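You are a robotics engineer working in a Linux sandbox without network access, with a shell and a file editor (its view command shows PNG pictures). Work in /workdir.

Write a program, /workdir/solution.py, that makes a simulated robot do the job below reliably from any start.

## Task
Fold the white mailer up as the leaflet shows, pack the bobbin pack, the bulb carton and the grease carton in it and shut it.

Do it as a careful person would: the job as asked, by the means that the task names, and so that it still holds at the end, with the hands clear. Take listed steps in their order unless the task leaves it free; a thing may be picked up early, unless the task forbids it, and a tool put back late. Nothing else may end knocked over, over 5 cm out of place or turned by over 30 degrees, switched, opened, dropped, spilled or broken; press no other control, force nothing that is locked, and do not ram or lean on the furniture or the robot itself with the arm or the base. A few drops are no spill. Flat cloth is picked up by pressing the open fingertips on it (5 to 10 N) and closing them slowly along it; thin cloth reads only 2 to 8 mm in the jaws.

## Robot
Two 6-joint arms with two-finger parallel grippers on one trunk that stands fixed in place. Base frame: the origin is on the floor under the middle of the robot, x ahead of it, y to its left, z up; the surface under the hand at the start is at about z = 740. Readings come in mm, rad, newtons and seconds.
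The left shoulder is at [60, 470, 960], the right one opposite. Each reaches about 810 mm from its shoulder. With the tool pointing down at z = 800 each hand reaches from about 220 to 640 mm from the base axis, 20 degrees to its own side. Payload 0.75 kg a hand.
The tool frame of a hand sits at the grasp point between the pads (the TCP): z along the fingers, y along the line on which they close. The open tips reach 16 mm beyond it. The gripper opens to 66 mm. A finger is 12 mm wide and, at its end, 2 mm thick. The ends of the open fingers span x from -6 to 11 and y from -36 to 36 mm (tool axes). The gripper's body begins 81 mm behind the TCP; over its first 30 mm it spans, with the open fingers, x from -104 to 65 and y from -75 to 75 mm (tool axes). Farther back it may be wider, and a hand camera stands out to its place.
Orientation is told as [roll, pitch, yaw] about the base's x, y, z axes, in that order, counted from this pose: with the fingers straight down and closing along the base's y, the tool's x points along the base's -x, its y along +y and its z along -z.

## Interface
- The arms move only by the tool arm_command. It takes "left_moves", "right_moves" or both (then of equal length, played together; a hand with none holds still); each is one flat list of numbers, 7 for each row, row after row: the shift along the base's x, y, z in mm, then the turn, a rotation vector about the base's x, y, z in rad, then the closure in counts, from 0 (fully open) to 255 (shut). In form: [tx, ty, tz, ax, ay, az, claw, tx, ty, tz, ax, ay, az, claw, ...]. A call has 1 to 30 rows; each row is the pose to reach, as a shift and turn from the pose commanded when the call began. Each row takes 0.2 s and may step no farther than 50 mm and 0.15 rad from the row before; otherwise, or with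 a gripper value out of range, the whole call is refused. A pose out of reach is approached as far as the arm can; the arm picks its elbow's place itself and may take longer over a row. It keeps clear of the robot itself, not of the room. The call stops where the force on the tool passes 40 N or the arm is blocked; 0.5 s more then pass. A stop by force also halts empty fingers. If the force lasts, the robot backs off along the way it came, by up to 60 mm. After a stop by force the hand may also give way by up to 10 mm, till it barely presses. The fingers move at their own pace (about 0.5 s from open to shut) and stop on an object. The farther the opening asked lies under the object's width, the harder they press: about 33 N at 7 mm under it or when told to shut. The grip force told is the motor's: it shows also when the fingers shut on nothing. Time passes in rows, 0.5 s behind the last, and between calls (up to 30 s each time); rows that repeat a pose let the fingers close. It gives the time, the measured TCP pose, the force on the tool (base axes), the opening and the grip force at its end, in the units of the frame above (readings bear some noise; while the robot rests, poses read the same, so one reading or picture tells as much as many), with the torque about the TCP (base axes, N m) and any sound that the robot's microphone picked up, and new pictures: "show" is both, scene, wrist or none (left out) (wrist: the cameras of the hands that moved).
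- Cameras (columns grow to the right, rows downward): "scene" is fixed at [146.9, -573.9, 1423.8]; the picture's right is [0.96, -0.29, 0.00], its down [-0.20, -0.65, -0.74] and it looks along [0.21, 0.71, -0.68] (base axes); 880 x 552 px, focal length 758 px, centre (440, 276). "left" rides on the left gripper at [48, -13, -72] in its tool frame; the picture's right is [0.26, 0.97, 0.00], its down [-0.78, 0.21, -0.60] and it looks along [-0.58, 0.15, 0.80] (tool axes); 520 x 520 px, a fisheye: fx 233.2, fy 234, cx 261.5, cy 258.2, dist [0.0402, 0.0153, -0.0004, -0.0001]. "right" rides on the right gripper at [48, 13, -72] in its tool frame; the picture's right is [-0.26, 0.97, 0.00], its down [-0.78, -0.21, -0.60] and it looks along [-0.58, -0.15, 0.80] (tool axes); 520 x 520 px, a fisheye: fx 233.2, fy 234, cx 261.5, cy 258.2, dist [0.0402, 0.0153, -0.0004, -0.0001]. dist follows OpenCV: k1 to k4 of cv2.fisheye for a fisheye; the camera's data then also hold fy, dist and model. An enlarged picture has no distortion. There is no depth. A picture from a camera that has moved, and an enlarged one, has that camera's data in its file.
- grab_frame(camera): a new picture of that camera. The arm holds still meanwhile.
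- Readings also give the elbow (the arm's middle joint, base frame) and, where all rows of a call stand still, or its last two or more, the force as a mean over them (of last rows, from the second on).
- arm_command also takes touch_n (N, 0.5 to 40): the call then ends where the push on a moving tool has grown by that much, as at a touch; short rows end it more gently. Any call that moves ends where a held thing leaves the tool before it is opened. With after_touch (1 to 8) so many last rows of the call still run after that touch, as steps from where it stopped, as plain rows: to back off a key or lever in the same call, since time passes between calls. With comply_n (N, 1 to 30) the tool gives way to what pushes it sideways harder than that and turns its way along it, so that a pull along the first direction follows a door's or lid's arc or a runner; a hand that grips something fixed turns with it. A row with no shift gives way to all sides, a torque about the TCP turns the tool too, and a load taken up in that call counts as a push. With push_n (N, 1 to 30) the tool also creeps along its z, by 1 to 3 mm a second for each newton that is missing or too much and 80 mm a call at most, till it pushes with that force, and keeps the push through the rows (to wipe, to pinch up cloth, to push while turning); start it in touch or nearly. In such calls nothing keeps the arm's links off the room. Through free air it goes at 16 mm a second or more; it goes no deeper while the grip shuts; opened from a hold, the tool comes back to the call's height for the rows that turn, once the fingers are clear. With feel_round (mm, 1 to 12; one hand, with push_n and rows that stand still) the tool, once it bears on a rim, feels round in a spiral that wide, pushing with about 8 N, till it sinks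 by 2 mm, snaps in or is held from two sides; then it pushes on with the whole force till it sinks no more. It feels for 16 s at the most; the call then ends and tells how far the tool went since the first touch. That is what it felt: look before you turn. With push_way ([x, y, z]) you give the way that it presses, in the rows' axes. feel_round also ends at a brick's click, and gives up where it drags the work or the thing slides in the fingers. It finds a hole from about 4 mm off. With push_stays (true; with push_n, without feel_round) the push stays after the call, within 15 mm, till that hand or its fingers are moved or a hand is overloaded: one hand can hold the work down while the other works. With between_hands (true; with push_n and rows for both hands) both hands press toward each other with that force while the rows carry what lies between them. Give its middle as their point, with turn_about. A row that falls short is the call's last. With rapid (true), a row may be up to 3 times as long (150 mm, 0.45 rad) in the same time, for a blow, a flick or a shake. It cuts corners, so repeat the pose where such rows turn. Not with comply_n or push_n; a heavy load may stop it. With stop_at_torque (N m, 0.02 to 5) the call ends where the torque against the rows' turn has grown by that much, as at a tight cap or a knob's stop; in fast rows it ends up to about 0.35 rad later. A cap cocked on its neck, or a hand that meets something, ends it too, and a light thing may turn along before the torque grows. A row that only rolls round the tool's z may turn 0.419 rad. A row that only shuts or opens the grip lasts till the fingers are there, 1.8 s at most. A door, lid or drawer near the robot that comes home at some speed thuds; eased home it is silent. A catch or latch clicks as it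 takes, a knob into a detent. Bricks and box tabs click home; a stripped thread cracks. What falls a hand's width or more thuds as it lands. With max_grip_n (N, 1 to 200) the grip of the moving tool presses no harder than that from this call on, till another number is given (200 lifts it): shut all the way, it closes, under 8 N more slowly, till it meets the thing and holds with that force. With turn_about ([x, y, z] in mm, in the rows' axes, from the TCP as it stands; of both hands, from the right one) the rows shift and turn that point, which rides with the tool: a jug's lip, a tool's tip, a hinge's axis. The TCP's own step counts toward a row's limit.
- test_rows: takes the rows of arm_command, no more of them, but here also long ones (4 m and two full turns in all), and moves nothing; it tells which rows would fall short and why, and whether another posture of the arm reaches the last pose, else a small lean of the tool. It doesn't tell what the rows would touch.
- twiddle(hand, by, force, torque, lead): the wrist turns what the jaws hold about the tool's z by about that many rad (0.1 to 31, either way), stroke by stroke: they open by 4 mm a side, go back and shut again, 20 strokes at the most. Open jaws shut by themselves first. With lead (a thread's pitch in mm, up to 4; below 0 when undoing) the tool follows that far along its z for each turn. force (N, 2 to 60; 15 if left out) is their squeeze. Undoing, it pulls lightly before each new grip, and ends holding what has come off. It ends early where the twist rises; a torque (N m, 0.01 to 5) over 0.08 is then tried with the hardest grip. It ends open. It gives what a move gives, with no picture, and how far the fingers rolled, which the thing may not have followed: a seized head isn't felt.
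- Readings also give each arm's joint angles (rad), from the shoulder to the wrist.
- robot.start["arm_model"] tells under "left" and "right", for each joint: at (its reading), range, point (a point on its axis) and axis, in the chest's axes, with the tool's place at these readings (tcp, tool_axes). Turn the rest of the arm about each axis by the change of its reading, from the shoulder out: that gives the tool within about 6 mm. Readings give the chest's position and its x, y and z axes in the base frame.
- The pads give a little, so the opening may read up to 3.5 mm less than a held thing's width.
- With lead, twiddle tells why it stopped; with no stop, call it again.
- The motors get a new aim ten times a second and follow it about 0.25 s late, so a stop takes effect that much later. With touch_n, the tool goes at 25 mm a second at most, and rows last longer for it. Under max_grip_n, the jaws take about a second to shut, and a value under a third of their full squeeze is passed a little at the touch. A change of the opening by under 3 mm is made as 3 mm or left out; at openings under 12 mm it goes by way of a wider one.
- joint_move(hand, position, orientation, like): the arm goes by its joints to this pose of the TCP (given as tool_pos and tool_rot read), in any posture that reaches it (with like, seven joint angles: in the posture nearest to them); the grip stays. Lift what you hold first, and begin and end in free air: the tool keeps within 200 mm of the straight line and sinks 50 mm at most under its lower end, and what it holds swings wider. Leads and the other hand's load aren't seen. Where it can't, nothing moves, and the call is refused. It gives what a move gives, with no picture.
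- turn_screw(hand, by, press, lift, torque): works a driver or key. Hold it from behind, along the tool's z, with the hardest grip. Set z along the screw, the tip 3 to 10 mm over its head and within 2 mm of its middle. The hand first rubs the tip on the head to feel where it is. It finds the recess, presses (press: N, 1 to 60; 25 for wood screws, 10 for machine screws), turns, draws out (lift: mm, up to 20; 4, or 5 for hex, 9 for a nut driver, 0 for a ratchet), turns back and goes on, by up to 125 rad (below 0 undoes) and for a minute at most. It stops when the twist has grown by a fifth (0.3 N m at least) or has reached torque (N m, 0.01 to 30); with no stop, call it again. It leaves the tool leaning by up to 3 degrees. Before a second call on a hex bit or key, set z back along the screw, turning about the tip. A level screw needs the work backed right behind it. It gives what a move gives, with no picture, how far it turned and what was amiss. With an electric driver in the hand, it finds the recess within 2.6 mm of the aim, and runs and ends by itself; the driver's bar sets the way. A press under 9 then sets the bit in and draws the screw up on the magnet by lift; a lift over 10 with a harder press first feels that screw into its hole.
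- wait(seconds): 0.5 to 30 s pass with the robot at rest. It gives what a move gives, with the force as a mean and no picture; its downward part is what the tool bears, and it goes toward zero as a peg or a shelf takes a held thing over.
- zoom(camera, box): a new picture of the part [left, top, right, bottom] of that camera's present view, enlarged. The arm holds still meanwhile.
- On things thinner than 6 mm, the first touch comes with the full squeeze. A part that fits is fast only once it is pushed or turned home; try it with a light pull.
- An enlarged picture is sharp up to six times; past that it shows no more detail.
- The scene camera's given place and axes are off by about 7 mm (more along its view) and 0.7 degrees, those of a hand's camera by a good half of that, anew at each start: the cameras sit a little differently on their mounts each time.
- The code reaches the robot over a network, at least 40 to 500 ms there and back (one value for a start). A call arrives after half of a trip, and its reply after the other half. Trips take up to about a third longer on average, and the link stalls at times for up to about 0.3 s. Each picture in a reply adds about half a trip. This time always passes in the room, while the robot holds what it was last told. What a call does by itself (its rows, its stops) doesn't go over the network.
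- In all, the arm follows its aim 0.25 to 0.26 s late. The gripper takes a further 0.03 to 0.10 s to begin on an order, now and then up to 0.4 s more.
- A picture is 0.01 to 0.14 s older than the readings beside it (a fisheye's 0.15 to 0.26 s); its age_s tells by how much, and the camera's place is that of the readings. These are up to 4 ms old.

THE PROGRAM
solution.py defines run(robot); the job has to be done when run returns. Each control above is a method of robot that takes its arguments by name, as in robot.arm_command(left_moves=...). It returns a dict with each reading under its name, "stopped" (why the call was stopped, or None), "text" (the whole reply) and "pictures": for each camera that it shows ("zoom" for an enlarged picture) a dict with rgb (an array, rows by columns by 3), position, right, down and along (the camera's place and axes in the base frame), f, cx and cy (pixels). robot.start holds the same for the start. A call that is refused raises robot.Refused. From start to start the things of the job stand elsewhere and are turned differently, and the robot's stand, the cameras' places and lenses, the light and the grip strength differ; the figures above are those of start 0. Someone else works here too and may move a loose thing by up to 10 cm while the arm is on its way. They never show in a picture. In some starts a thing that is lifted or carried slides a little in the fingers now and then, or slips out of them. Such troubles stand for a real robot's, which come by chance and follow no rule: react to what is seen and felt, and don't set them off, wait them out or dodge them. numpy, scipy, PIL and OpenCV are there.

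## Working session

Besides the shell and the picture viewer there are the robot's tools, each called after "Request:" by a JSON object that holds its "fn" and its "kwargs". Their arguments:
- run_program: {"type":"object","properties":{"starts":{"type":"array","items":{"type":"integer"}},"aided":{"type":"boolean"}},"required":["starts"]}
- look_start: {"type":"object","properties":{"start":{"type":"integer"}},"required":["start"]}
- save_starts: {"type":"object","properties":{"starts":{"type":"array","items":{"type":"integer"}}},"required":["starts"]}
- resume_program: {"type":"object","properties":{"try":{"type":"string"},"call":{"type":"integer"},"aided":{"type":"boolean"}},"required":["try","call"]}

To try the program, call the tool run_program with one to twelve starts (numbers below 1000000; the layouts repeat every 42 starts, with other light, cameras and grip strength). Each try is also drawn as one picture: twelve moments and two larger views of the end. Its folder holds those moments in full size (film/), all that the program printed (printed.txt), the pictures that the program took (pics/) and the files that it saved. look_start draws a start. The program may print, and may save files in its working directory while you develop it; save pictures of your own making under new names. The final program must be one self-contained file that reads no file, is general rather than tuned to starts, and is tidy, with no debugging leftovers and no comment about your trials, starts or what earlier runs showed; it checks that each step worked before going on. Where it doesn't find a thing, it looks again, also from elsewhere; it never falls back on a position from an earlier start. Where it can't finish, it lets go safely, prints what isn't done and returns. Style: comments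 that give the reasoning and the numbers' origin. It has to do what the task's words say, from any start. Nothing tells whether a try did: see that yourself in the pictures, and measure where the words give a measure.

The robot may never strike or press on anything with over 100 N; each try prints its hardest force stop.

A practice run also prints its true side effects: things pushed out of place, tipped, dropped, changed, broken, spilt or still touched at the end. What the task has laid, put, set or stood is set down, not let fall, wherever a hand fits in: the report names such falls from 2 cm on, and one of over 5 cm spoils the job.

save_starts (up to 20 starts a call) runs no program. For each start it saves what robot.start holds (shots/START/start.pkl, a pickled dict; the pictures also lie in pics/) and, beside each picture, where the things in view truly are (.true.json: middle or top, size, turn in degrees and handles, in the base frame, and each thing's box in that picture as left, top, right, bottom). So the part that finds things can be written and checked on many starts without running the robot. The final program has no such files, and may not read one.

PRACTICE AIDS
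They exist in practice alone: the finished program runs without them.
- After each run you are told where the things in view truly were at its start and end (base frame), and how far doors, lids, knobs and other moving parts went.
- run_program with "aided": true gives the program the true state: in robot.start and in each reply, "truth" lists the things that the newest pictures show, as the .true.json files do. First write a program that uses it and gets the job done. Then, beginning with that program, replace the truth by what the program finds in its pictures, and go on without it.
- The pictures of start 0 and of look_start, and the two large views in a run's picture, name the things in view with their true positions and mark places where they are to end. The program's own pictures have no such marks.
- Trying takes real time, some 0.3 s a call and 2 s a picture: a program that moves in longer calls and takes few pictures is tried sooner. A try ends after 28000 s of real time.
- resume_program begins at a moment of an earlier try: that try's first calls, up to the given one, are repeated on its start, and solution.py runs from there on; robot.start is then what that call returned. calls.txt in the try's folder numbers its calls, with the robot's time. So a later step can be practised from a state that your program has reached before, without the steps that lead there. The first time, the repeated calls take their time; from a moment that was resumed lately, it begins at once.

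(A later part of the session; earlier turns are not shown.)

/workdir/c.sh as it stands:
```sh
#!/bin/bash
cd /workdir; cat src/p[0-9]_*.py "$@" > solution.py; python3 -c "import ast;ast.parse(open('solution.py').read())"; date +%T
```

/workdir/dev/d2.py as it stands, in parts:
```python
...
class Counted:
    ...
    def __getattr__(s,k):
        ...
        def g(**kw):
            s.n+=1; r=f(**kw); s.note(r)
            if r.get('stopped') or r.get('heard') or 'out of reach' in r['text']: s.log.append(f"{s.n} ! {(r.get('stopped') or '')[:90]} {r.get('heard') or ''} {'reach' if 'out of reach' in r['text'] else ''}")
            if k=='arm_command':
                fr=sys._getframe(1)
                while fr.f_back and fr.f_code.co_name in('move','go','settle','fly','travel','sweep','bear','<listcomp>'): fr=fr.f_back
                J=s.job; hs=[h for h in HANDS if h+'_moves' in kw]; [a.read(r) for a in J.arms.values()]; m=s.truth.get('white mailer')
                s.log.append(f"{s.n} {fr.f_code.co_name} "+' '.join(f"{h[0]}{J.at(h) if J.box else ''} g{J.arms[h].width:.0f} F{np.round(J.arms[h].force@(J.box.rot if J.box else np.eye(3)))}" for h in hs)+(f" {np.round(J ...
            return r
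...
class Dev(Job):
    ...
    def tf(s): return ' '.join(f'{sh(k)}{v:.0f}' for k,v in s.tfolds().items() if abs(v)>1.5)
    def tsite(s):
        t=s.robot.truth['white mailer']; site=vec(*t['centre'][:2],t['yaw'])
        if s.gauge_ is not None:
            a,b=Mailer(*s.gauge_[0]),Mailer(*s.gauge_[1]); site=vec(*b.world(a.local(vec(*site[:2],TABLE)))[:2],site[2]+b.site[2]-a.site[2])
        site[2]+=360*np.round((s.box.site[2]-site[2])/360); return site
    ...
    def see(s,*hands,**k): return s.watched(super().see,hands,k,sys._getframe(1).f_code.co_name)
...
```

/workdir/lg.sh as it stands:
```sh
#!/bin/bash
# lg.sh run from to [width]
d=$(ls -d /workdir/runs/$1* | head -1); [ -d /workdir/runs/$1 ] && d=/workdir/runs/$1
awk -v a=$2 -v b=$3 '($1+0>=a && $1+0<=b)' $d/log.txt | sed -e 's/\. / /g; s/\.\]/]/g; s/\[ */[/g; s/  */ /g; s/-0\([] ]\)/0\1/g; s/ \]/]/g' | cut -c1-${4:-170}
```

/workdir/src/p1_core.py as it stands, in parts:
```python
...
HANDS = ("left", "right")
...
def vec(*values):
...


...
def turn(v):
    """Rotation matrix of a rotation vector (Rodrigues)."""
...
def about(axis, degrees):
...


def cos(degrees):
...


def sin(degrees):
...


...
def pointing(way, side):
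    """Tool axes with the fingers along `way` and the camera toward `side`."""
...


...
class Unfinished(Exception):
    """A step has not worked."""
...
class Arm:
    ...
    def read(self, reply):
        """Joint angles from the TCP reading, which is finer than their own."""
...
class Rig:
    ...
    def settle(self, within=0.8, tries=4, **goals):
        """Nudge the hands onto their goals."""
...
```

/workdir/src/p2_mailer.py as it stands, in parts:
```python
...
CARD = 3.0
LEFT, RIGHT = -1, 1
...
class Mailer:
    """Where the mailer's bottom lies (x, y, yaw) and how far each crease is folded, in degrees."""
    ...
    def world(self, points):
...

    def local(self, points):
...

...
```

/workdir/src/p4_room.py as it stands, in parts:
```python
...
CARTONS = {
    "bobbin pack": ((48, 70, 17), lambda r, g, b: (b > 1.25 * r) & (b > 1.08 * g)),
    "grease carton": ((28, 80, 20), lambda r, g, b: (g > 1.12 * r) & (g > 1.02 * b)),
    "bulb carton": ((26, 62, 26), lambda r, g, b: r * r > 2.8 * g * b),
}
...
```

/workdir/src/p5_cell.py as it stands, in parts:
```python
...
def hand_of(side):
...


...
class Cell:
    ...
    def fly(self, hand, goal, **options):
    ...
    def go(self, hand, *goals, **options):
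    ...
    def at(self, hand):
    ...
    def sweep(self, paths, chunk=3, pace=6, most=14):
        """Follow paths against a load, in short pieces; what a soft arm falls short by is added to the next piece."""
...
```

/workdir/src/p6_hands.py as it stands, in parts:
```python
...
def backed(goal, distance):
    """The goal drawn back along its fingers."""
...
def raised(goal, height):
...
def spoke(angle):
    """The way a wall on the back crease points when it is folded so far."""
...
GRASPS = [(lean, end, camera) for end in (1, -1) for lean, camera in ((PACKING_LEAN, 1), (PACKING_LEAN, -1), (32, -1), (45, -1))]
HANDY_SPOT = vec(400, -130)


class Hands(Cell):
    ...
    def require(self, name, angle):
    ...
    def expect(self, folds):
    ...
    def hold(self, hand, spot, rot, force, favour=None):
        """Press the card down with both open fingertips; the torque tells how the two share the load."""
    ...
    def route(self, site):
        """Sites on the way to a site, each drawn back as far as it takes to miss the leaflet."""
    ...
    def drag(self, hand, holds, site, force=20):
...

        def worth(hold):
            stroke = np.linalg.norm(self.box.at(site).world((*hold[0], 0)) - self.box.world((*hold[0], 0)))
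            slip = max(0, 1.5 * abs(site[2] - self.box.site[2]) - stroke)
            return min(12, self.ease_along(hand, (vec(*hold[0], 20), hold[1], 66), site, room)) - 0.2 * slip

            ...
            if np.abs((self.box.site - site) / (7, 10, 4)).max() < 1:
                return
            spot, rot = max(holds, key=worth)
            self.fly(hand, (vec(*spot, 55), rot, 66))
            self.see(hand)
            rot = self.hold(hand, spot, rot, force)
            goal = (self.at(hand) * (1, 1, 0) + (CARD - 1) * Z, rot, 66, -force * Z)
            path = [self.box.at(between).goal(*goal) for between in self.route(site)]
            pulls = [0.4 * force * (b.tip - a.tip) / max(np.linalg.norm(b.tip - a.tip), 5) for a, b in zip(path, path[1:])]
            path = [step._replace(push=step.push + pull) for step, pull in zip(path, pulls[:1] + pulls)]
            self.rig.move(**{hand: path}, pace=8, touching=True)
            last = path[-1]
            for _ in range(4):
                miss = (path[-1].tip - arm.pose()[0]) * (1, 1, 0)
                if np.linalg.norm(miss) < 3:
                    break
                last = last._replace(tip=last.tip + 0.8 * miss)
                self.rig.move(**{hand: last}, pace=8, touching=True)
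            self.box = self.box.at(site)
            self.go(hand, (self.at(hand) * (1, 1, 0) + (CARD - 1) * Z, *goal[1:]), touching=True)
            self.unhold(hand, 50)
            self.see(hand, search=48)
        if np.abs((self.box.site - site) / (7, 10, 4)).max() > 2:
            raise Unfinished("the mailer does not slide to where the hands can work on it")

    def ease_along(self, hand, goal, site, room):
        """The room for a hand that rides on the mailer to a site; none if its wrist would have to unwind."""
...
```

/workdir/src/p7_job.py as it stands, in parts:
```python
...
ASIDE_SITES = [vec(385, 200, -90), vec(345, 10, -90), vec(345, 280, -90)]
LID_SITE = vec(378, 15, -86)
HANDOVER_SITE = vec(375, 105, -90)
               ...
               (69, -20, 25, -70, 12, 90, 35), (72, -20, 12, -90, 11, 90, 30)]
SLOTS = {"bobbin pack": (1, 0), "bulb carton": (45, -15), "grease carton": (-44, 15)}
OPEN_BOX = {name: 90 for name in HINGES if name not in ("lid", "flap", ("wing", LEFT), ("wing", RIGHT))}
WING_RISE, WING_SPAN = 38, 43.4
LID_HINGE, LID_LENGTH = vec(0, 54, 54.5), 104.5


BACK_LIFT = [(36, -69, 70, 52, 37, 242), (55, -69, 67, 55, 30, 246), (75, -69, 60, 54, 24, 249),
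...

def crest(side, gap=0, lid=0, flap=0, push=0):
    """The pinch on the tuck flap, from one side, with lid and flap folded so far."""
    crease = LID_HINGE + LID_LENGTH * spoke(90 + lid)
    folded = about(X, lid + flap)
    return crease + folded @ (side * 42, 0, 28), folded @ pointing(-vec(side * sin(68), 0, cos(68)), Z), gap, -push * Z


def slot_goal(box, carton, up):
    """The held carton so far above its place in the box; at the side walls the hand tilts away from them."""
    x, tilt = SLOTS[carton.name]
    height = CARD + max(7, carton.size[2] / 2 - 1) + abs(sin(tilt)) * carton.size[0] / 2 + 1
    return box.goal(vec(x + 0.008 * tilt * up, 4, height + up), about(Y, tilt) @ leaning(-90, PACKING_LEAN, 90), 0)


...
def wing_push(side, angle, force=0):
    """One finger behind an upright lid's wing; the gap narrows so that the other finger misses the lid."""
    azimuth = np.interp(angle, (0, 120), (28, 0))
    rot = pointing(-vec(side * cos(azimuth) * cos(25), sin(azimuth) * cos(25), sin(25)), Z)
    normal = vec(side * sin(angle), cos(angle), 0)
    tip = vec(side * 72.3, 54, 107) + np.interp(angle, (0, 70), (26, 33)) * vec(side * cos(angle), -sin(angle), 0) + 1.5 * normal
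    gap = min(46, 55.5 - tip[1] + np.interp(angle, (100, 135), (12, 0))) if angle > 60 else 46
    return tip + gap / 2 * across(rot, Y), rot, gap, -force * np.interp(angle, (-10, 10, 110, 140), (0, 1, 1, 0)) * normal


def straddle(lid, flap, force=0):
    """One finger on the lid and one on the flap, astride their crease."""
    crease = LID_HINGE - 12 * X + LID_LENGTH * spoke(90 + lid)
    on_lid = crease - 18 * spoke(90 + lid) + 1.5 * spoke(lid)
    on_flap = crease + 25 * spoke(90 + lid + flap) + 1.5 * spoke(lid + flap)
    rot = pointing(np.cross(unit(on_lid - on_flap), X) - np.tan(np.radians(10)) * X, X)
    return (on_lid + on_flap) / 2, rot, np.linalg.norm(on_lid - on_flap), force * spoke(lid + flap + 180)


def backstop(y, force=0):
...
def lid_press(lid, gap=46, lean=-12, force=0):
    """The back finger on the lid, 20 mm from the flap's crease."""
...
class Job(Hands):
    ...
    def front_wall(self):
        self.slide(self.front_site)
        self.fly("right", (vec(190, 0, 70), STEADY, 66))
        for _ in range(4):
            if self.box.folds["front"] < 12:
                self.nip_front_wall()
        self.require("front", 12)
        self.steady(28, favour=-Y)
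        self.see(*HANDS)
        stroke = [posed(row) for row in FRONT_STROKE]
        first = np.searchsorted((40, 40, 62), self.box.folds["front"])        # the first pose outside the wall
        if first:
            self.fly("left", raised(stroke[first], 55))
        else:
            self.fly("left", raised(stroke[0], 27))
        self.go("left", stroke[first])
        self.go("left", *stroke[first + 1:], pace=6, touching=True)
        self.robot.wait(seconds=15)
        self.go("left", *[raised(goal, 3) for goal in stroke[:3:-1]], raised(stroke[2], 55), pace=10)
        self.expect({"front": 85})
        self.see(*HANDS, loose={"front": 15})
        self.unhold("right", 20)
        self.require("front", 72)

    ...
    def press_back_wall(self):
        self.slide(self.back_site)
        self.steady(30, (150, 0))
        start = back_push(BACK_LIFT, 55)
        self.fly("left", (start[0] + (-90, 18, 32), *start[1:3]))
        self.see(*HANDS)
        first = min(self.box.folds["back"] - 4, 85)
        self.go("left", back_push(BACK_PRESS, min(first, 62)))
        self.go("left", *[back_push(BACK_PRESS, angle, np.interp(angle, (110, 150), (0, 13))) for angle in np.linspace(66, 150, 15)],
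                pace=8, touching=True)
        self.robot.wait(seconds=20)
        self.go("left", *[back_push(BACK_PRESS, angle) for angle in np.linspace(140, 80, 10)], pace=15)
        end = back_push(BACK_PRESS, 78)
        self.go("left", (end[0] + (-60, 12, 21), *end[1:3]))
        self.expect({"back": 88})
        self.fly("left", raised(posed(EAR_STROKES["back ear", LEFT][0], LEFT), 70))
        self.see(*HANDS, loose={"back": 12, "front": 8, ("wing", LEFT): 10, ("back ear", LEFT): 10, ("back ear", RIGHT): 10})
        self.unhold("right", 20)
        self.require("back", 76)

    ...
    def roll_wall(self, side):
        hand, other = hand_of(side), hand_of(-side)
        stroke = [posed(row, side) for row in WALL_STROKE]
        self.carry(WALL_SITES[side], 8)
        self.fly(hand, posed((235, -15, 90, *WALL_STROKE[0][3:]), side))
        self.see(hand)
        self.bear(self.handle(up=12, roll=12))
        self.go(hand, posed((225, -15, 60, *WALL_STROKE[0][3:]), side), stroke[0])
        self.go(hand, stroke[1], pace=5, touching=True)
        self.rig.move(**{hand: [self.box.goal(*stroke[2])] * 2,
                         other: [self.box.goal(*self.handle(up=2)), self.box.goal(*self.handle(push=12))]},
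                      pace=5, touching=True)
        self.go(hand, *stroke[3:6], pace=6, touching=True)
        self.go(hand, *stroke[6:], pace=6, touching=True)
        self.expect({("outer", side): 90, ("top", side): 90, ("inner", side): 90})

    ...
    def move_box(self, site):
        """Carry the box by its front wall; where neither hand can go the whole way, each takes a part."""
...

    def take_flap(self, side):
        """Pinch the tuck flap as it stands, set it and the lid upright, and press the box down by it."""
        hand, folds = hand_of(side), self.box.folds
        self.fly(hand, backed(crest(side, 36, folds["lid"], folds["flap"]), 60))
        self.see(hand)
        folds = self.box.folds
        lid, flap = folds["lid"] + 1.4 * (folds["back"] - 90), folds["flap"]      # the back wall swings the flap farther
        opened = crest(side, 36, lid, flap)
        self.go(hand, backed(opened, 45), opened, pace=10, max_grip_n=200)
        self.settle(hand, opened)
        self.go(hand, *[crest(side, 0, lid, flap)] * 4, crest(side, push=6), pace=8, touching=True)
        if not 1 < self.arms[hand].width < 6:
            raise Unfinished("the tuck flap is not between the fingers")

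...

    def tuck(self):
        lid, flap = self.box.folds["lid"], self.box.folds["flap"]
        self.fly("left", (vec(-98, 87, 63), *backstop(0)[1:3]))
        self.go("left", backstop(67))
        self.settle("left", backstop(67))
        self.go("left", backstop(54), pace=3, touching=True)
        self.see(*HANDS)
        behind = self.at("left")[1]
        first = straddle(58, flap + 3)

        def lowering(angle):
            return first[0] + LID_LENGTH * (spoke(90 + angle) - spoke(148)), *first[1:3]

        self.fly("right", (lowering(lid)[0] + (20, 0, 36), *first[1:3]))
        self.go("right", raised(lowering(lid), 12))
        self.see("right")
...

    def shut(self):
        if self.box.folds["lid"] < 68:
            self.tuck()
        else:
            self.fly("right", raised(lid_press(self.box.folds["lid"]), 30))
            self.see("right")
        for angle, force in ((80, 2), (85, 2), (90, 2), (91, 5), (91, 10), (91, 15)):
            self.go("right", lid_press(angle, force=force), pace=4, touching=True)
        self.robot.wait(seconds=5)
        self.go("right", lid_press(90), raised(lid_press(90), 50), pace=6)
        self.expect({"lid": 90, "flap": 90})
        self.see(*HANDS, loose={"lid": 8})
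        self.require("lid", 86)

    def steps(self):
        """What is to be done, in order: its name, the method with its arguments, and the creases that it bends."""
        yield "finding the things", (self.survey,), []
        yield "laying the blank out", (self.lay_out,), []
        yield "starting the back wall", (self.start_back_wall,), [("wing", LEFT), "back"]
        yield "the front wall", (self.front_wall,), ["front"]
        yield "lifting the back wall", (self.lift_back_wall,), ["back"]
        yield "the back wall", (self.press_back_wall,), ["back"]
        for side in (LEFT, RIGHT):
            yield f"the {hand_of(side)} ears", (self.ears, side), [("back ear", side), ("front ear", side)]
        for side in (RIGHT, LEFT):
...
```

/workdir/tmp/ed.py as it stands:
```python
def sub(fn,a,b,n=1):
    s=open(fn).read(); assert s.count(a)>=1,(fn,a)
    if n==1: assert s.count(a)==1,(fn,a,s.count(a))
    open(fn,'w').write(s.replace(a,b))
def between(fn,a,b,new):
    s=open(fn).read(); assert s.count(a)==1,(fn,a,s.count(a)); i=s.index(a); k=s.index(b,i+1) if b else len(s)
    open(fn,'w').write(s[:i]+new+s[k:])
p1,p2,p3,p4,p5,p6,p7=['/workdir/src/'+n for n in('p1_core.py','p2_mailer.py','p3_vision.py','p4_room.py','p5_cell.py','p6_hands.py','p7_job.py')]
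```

```bash
cd /workdir; grep -n "==" runs/093_start4/log.txt | tr '\n' ';'; echo; ./lg.sh 093_start4 226 300 130 | grep -v " hold " | sed -E 's/ (fe|be)[LR]-?[0-9]+//g' | head -60
```

```text
1:0 == 0 finding the things;42:54 == 1 laying the blank out;120:146 == 2 starting the back wall;159:188 == 3 the front wall;194:227 == 4 lifting the back wall;259:294 == 5 the back wall;320:357 == 6 the left ears;352:394 == 7 the right ears;372:419 == 8 the right side wall;417:463 == 9 the left side wall;462:507 == 10 packing the bobbin pack;486:532 == 11 packing the bulb carton;502:548 == 12 packing the grease carton;519:565 == 13 the lid's right wing;553:599 == 14 the lid's left wing;575:621 == 15 creasing the tuck flap;605:653 == 16 shutting the lid;
227 unhold r[128.7 -1.7 24.2] g66 F[-6 4 -6] [-2 -2 1] t0 front87 back39 wL52
227 == 4 lifting the back wall
228 withdraw l[-142.6 -83.6 143.4] g50 F[6 7 -1] [-2 -2 1] t0 front87 back39 wL52
229 withdraw l[-259.8 -86.6 189.9] g66 F[2 7 0] [-2 -2 1] t0 front87 back39 wL52
230 drag r[122.2 1.4 56.7] g66 F[1 0 -6] [-2 -2 1] t0 front87 back39 wL52
230 SEE drag err [2.7 -0.5 -1.1]/-10/-10
236 drag r[123.9 -58.6 6] g66 F[-5 13 16] [-70 6 5] t0 front87 back39 wL52
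237 drag r[121.1 -67.9 6.1] g66 F[-3 11 16] [-79 9 5] t0 front87 back39 wL52
238 drag r[120 -70.6 6.2] g66 F[-2 11 17] [-81 10 5] t0 front87 back39 wL52
239 drag r[124.4 3.5 5.8] g66 F[5 -3 20] [8 2 -2] t0 front87 back39 wL52
240 unhold r[125.6 2.1 54.5] g66 F[1 0 -5] [8 1 -3] t0 front87 back39 wL52
240 SEE drag err [1.1 -0.5 -0.2]/-10/-10
242 drag r[122.2 -0.1 56.4] g66 F[-8 7 -6] [-1 1 0] t0 front87 back39 wL52
242 SEE drag err [1 -0.2 -0.5]/-10/-10
246 drag r[123.7 1.3 6.2] g66 F[5 -3 19] [0 0 0] t0 front87 back39 wL52
247 drag r[123.1 2.5 6.1] g66 F[4 -5 19] [9 1 -3] t0 front87 back39 wL52
248 unhold r[123.5 1 55.1] g66 F[1 -1 -4] [9 0 -3] t0 front87 back39 wL52
248 SEE drag err [-0.2 -0.2 -0.4]/-10/-10
250 drag r[121.7 3.2 57.9] g66 F[-8 7 -4] [0 0 0] t0 front87 back39 wL52
250 SEE drag err [0.7 0.3 -0.7]/-10/-10
254 drag r[124.6 2.1 6] g66 F[4 -4 21] [-1 2 1] t0 front87 back39 wL52
255 drag r[124.8 3.4 5.9] g66 F[3 -3 21] [9 2 -3] t0 front87 back39 wL52
256 unhold r[126.4 2.7 54.9] g66 F[2 0 -5] [9 0 -3] t0 front87 back39 wL52
256 SEE drag err [1.5 0.1 -1]/-10/-10
258 drag r[121.6 -0.1 56.4] g66 F[-8 6 -5] [-1 0 1] t0 front87 back39 wL52
258 SEE drag err [0.6 0.1 -1.1]/-10/-10
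262 drag r[124.3 1.3 5.9] g66 F[5 -4 21] [0 1 1] t0 front87 back39 wL52
263 drag r[124.2 1.5 5.9] g66 F[2 -4 18] [10 1 -3] t0 front87 back39 wL52
264 unhold r[125.5 0.6 54.4] g66 F[0 -1 -5] [10 -1 -4] t0 front87 back39 wL52
264 SEE drag err [0.2 0.1 -0.2]/-10/-10
266 drag r[123.4 2.9 56.4] g66 F[-7 6 -5] [0 0 0] t0 front87 back39 wL52
266 SEE drag err [1.2 0.2 -0.4]/-10/-10
270 drag r[124.8 0 5.9] g66 F[6 -4 22] [1 4 0] t0 front87 back39 wL52
271 drag r[124.6 0.2 5.7] g65 F[10 -3 23] [1 4 0] t0 front87 back39 wL52
272 drag r[124.6 0.3 5.6] g65 F[11 -5 24] [1 4 0] t0 front87 back39 wL52
273 drag r[123.9 0.7 5.8] g65 F[15 -5 26] [1 4 0] t0 front87 back39 wL52
274 drag r[125.3 1.7 6.1] g65 F[2 -2 20] [12 3 -3] t0 front87 back39 wL52
275 unhold r[128 -2.3 52] g66 F[2 -1 -4] [11 1 -4] t0 front87 back39 wL52
275 SEE drag err [0.1 -0.2 -0.4]/-10/-10 wR4/0
281 lift_back_wall l[-205.9 70.9 127.1] g33 F[1 -8 2] [1 1 0] t0 front87 back39 wL51
282 lift_back_wall l[-160.4 132.7 68] g0 F[-1 -11 4] [0 1 0] t0 front87 back39 wL51
282 SEE lift_back_wall err [1.9 -0.9 -0.8]/-10/-10 wR4/0
285 lift_back_wall l[-68.4 114.6 36.2] g0 F[-3 -9 5] [-2 1 1] t0 front87 back39 wL51
286 lift_back_wall l[-71.8 82.2 59.2] g0 F[1 11 -9] [-2 1 1] t2 front87 back64 wL51 oR2
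287 lift_back_wall l[-74.3 61 56] g0 F[1 12 -5] [-2 1 1] t0 front87 back83 wL51
288 lift_back_wall l[-72.6 46.7 46.8] g0 F[1 12 0] [-2 1 1] t0 front87 back100 wL51
289 lift_back_wall l[-72.4 40.8 37.3] g0 F[2 13 0] [-2 1 1] t0 front87 back110 wL51
291 lift_back_wall l[-160 115 86.5] g0 F[0 -1 -5] [-3 0 1] t0 front87 back61 wL51
291 SEE lift_back_wall err [0.8 0.8 -0.1]/-10/-10/-7 wR4/0
294 unhold r[120.5 0.7 20.6] g66 F[-7 6 -5] [-1 -2 0] t0 front87 back61 wL51
294 == 5 the back wall
295 drag r[123.8 0 54.6] g66 F[-8 6 -4] [-1 -2 0] t0 front87 back61 wL51
295 SEE drag err [0.9 0.1 -0.7]/-10/-10/-7 wR4/0
299 drag r[124.2 2.2 6] g66 F[6 -5 20] [0 2 1] t0 front87 back60 wL51
300 drag r[124.4 2.5 6] g66 F[2 -2 19] [11 2 -4] t0 front87 back60 wL51
```

```bash
cd /workdir/tmp; cat > e1.py <<'E'
exec(open('/workdir/tmp/ed.py').read())
between(p6,"        def worth(hold):\n            stroke","            pulls = [",'''        def slip(hold):
            """By how much the fingers' way is too short for the turn."""
            stroke = np.linalg.norm(self.box.at(aim).world((*hold[0], 0)) - self.box.world((*hold[0], 0)))
            return max(0, 1.5 * abs(aim[2] - self.box.site[2]) - stroke)

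        def worth(hold):
            return min(12, self.ease_along(hand, (vec(*hold[0], 20), hold[1], 66), aim, room)) - 0.2 * slip(hold)

        for _ in range(5):
            miss = np.abs(self.box.site - site) / SITE_TOLERANCE
            if miss.max() < 1:
                return
            aim = vec(*site[:2], self.box.site[2]) if miss[2] < 1 and miss.max() < 3 else site
            spot, rot = max(holds, key=worth)
            self.fly(hand, (vec(*spot, 55), rot, 66))
            self.see(hand)
            sites = self.route(aim)
            sites[:, 1] += min(25, 2 * slip((spot, rot))) * sin(np.linspace(0, 180, len(sites)))
            rot = self.hold(hand, spot, rot, force)
            goal = (self.at(hand) * (1, 1, 0) + (CARD - 1) * Z, rot, 66, -force * Z)
            path = [self.box.at(between).goal(*goal) for between in sites]
''')
sub(p6,"            self.box = self.box.at(site)\n            self.go(hand, (self.at","            self.box = self.box.at(aim)\n            self.go(hand, (self.at")
sub(p6,"        if np.abs((self.box.site - site) / (7, 10, 4)).max() > 2:","        if (np.abs(self.box.site - site) / SITE_TOLERANCE).max() > 2:")
sub(p6,"HANDY_SPOT = vec(400, -130)\n","HANDY_SPOT = vec(400, -130)\nSITE_TOLERANCE = vec(7, 10, 5)\n")

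between(p7,"def crest(side","def slot_goal",'''def crest(side, grip, gap=0, lid=0, flap=0, push=0):
    """The pinch on the tuck flap, from one side, with lid and flap folded so far."""
    x, radius, lean = grip
    crease, folded = LID_HINGE + LID_LENGTH * spoke(90 + lid), about(X, lid + flap)
    return crease + folded @ (side * x, 0, radius), folded @ pointing(-vec(side * sin(lean), 0, cos(lean)), Z), gap, -push * Z


''')
sub(p7,"LID_HINGE, LID_LENGTH = vec(0, 54, 54.5), 104.5\n","LID_HINGE, LID_LENGTH = vec(0, 54, 54.5), 104.5\nFIRM, SLIM = (-22, 22, 45), (46, 32, 68)\n")
sub(p7,'SLOTS = {"bobbin pack": (1, 0), "bulb carton": (45, -15), "grease carton": (-44, 15)}','SLOTS = {"bobbin pack": (-1, 0), "bulb carton": (43, -12), "grease carton": (-43, 12)}')
sub(p7,"np.interp(angle, (0, 70), (26, 33))","np.interp(angle, (0, 70), (30, 33))")
sub(p7,"crease + 25 * spoke(90 + lid + flap)","crease + 27 * spoke(90 + lid + flap)")
between(p7,"    def take_flap(self, side):","    def tuck(self):",'''    def take_flap(self, side, grip):
        """Pinch the tuck flap as it stands, set it and the lid upright, and press the box down by it."""
        hand, folds = hand_of(side), self.box.folds
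        self.fly(hand, backed(crest(side, grip, 36, folds["lid"], folds["flap"]), 60))
        self.see(*HANDS)
        folds = self.box.folds
        lid, flap = folds["lid"] + 1.4 * (folds["back"] - 90), folds["flap"]      # the back wall swings the flap farther
        opened = crest(side, grip, 36, lid, flap)
        self.go(hand, backed(opened, 45), opened, pace=10, max_grip_n=200)
        self.settle(hand, opened)
        self.go(hand, *[crest(side, grip, 0, lid, flap)] * 4, crest(side, grip, push=6), pace=8, touching=True)
        if not 1 < self.arms[hand].width < 6:
            raise Unfinished("the tuck flap is not between the fingers")
        self.expect({"lid": 0, "flap": 0})

    def leave_flap(self, side, grip, lid=0, flap=0):
        hand, opened = hand_of(side), crest(side, grip, 30, lid, flap)
        self.go(hand, crest(side, grip, 0, lid, flap), touching=True)
        self.go(hand, opened, opened, backed(opened, 100), pace=12)

    def fold_wing(self, side):
        self.move_box(LID_SITE)
        hand, start, aside = hand_of(side), wing_push(side, -35), vec(side, 0, 0.3)
        self.fly(hand, (start[0] + 80 * aside, *start[1:3]))
        self.take_flap(-side, FIRM)
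        self.go(hand, (start[0] + 50 * aside, *start[1:3]), start)
        self.see(hand)
        self.sweep({hand: [wing_push(side, angle, 4) for angle in np.linspace(-20, 146, 18)]})
        self.robot.wait(seconds=15)
        end = wing_push(side, 72)
        self.go(hand, *[wing_push(side, angle) for angle in np.linspace(146, 72, 7)], (end[0] + 100 * aside, *end[1:3]), pace=10)
        self.expect({("wing", side): 87})
        self.see(hand, loose={("wing", side): 12})
        self.leave_flap(-side, FIRM)
        self.require(("wing", side), 76)

    def prefold(self):
        self.move_box(LID_SITE)
        self.fly("left", (vec(-190, 90, 110), backstop(0)[1], 0))
        self.take_flap(RIGHT, SLIM)
        self.go("right", *[crest(RIGHT, SLIM, 0, 10 * t, 102 * t, 5) for t in np.linspace(0, 1, 11)], pace=6, touching=True)
        self.robot.wait(seconds=15)
        self.sweep({"right": [crest(RIGHT, SLIM, 0, 10 + 38 * t, 102 - 44 * t, 3) for t in np.linspace(0, 1, 9)]})
        self.robot.wait(seconds=10)
        self.go("right", *[crest(RIGHT, SLIM, 0, 48 - 20 * t, 58) for t in np.linspace(0, 1, 5)], pace=6, touching=True)
        self.leave_flap(RIGHT, SLIM, 28, 58)
        self.expect({"lid": 28, "flap": 58})
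        self.see(*HANDS, loose={"lid": 10, "flap": 12})
        self.require("lid", 15)
        self.require("flap", 48)

''')
between(p7,"    def shut(self):","    def steps(self):",'''    def shut(self):
        if self.box.folds["flap"] < 48:
            self.prefold()
        if self.box.folds["lid"] < 62 or self.box.folds["flap"] < 80:
            self.tuck()
        else:
            self.fly("right", raised(lid_press(self.box.folds["lid"]), 30))
            self.see("right")
        for angle, force in ((80, 2), (85, 2), (90, 2), (91, 5), (91, 10), (91, 15)):
            self.go("right", lid_press(angle, force=force), pace=4, touching=True)
            short = self.at("right")[2] - lid_press(90)[0][2]
            if self.at("right")[2] - lid_press(angle)[0][2] > 12:
                break
        else:
            self.robot.wait(seconds=20)
        lid = 90 - np.degrees(max(short, 0) / (LID_LENGTH - 20))
        self.go("right", lid_press(lid), raised(lid_press(lid), 50), pace=6)
        self.expect({"lid": lid, "flap": 180 - lid})
        self.see(*HANDS, loose={"lid": 8, "flap": 8})
        self.require("lid", 86)
        if lid < 86:
            raise Unfinished("the lid does not go down")

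''')
sub(p7,'self.expect({"front": 85})','self.expect({"front": 85, ("front ear", LEFT): -8, ("front ear", RIGHT): -8})')
sub(p7,'self.expect({"back": 88})','self.expect({"back": 88, ("wing", LEFT): 42, ("back ear", LEFT): -10, ("back ear", RIGHT): -10})')
sub(p7,'loose={"back": 12, "front": 8, ("wing", LEFT): 10, ("back ear", LEFT): 10, ("back ear", RIGHT): 10})','loose={"back": 12, "front": 8, ("back ear", LEFT): 10, ("back ear", RIGHT): 10})')
sub(p7,'self.expect({("outer", side): 90, ("top", side): 90, ("inner", side): 90})','self.expect({("outer", side): 90, ("top", side): 84, ("inner", side): 95})')
sub('/workdir/dev/d2.py',"""t{m['tilt']} "+J.tf() if m and J.box else ''))""","""t{m['tilt']} "+J.tf()+J.tc() if m and J.box else ''))""")
sub('/workdir/dev/d2.py',"    def tsite(s):","""    def tc(s):
        m=s.robot.truth['white mailer']; M=Mailer(*m['centre'][:2],m['yaw']); o=''; last=s.__dict__.setdefault('lastc',{})
        for n,t in s.robot.truth.items():
            if any(n.endswith(c) for c in CARTONS):
                p=M.local(vec(*t['centre']))
                if abs(p[0])<80 and abs(p[1])<60 and p[2]<40 and len(s.locked)==2 and np.abs(p-last.get(n,0)).max()>2.5: last[n]=p; o+=f" {n.split()[-2][:3].upper()}:{p[0]:.0f}:{p[1]:.0f}:{p[2]:.0f}"
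        return o
    def tsite(s):""")
E
python3 e1.py; grep -n "feL\|feR" ../runs/093_start[0127]/log.txt | grep -E "SEE (front_wall|press_back)" | cut -c1-200; grep -h " ear l" ../runs/093_start[0127]/log.txt | head -3 | cut -c1-200
```

```text
../runs/093_start0/log.txt:204:236 SEE front_wall err [-2.4 -1.  -0.3] feL0/-9 wL56/52 feR-1/-9
../runs/093_start0/log.txt:240:274 SEE press_back_wall err [-0.5  0.2  0. ] feL-3/-9 wL56/51 feR-2/-9
../runs/093_start0/log.txt:249:285 SEE press_back_wall err [-0.1  0.1 -0.8] feL-3/-9 wL89/41
../runs/093_start1/log.txt:201:233 SEE front_wall err [-0.3  0.3  0.2] feL1/-10 feR2/-10
../runs/093_start1/log.txt:247:281 SEE press_back_wall err [-0.4  0.5  0.5] feL-1/-10 feR0/-10
../runs/093_start1/log.txt:256:292 SEE press_back_wall err [-0.  -0.2  0.5] feL-1/-10 feR-2/-10
../runs/093_start7/log.txt:183:214 SEE front_wall err [ 2.7 -2.7 -1.5] front83/88 feL-1/-11 feR-1/-8
../runs/093_start7/log.txt:215:248 SEE press_back_wall err [ 0.7 -0.5 -0.1] feL-2/-11 feR-3/-8
../runs/093_start7/log.txt:224:259 SEE press_back_wall err [ 1.6 -1.5 -0.2] feL-2/-11 wL55/41 feR-3/-8
306 ear l[-171.    64.6   78.8] g11 F[-2. -8.  2.] [-1.  1.  1.] t0 front77 back86 feL-9 beL-13 wL41 feR-8 beR-13
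307 ear l[-154.1   85.4   56. ] g0 F[-2. -4.  2.] [-1.  1.  1.] t0 front77 back86 feL-9 beL-13 wL41 feR-8 beR-13
310 ear l[-112.9   84.1   11.8] g0 F[-3. -7.  4.] [0. 1. 0.] t0 front77 back86 feL-9 beL-13 wL41 feR-8 beR-13
```

```bash
cd /workdir/tmp; cat > e1.py <<'E'
exec(open('/workdir/tmp/ed.py').read())
sub(p7,'''    def prefold(self):
        self.move_box(LID_SITE)
''','''    def prefold(self):
        if self.box.folds["lid"] < 12:
            self.move_box(LID_SITE)
''')
E
python3 e1.py; export OMP_NUM_THREADS=1 OPENBLAS_NUM_THREADS=1; (timeout 500 python3 dry.py -v 3 10 > v1.txt 2>&1 & timeout 500 python3 dry.py -v 19 31 > v2.txt 2>&1; wait); cut -c1-200 v1.txt v2.txt
```

```text
3 304 54s  | 
   1:pick:r lim7 q[ 52  39  80 -10  45 -168.]@[316 105 69.] [ 432 289 -109.] 
   1:put:r lim2 q[ 41 37 79 -4 47 173.]@[358 191 88.] [ 432 289 -109.] 
   1:haul:r lim9 q[39 61 52 -6 29 0.]@[258 284 26.] [ 432 289 -109.] 
   1:put:l lim6 q[ 52 64 54 49 35 -70.]@[416 97 12.] [ 432 289 -109.] 
   3:nip_front_wall:l lim10 q[ 41 60 58 25 96 125.]@[ 24 -69 22.] [400 118 -94.] 
   5:press_back_wall:l lim5 q[ 25  65  62  59 101 -132.]@[12 58 56.] [312 116 -87.] 
   10:pick:r lim2 q[ 41 39 80 -4 44 173.]@[218 14 68.] [361 60 -56.] 
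   10:put:r lim7 q[ 41 44 81 -4 39 168.]@[215 12 22.] [361 60 -56.] 
   13:fold_wing:r lim7 q[27 63 49 57 87 68.]@[ 85 93 107.] [377 13 -86.] 
   16:tuck:l lim5 q[ 28 65 58 66 75 -27.]@[-12 67 42.] [378 10 -85.]
10 282 17s  | 
   5:press_back_wall:l lim6 q[ 28  64  61  57 101 -132.]@[12 58 56.] [316 116 -87.] 
   10:pick:r lim10 q[ 36  34  74  -3  55 -165.]@[250 25 125.] [361 57 -57.] 
   13:fold_wing:r lim7 q[24 63 46 65 90 70.]@[ 85 93 107.] [378 15 -85.] 
   16:tuck:l lim5 q[ 32 65 56 63 77 -28.]@[-12 67 42.] [372 15 -88.] 
   16:tuck:r room-10 q[ 75 40 91 -70 46 33.]@[-12 -38 70.] [370 11 -88.]rail@120-slab:-10
19 291 37s  | 
   1:pick:r lim7 q[ 45 44 70  3 51 168.]@[257 172 69.] [254 184 -81.] 
   1:put:r lim8 q[ 45 47 71  3 47 167.]@[257 172 34.] [254 184 -81.] 
   1:drag:l lim8 q[ 64 45 79  1 54 167.]@[168 -0  2.] [254 183 -80.] 
   1:hold:l lim8 q[ 64 43 79  1 55 167.]@[168 -0 14.] [254 183 -80.] 
   5:press_back_wall:l lim7 q[ 27  63  61  59  99 -129.]@[12 58 56.] [317 118 -87.] 
   13:fold_wing:r lim6 q[24 64 46 63 90 67.]@[ 85 93 107.] [377 16 -85.] 
   16:tuck:l lim9 q[ 30 61 60 67 72 -26.]@[-12 67 42.] [377 15 -84.]
31 291 19s  | 
   5:press_back_wall:l lim8 q[ 27  62  63  60  98 -133.]@[12 58 56.] [316 119 -86.] 
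   13:fold_wing:r lim5 q[24 65 43 66 86 67.]@[ 85 93 107.] [381 14 -85.] 
   16:tuck:l lim5 q[ 30 65 52 66 75 -26.]@[-12 67 42.] [387 14 -86.]
```

```bash
cd /workdir; sed -i 's/^LID_SITE = vec(378, 15, -86)/LID_SITE = vec(380, 15, -86)/' src/p7_job.py; cat dev/r.py; ./c.sh dev/d2.py dev/r.py
```

```text
def run(robot): stages(robot)
08:59:08
```

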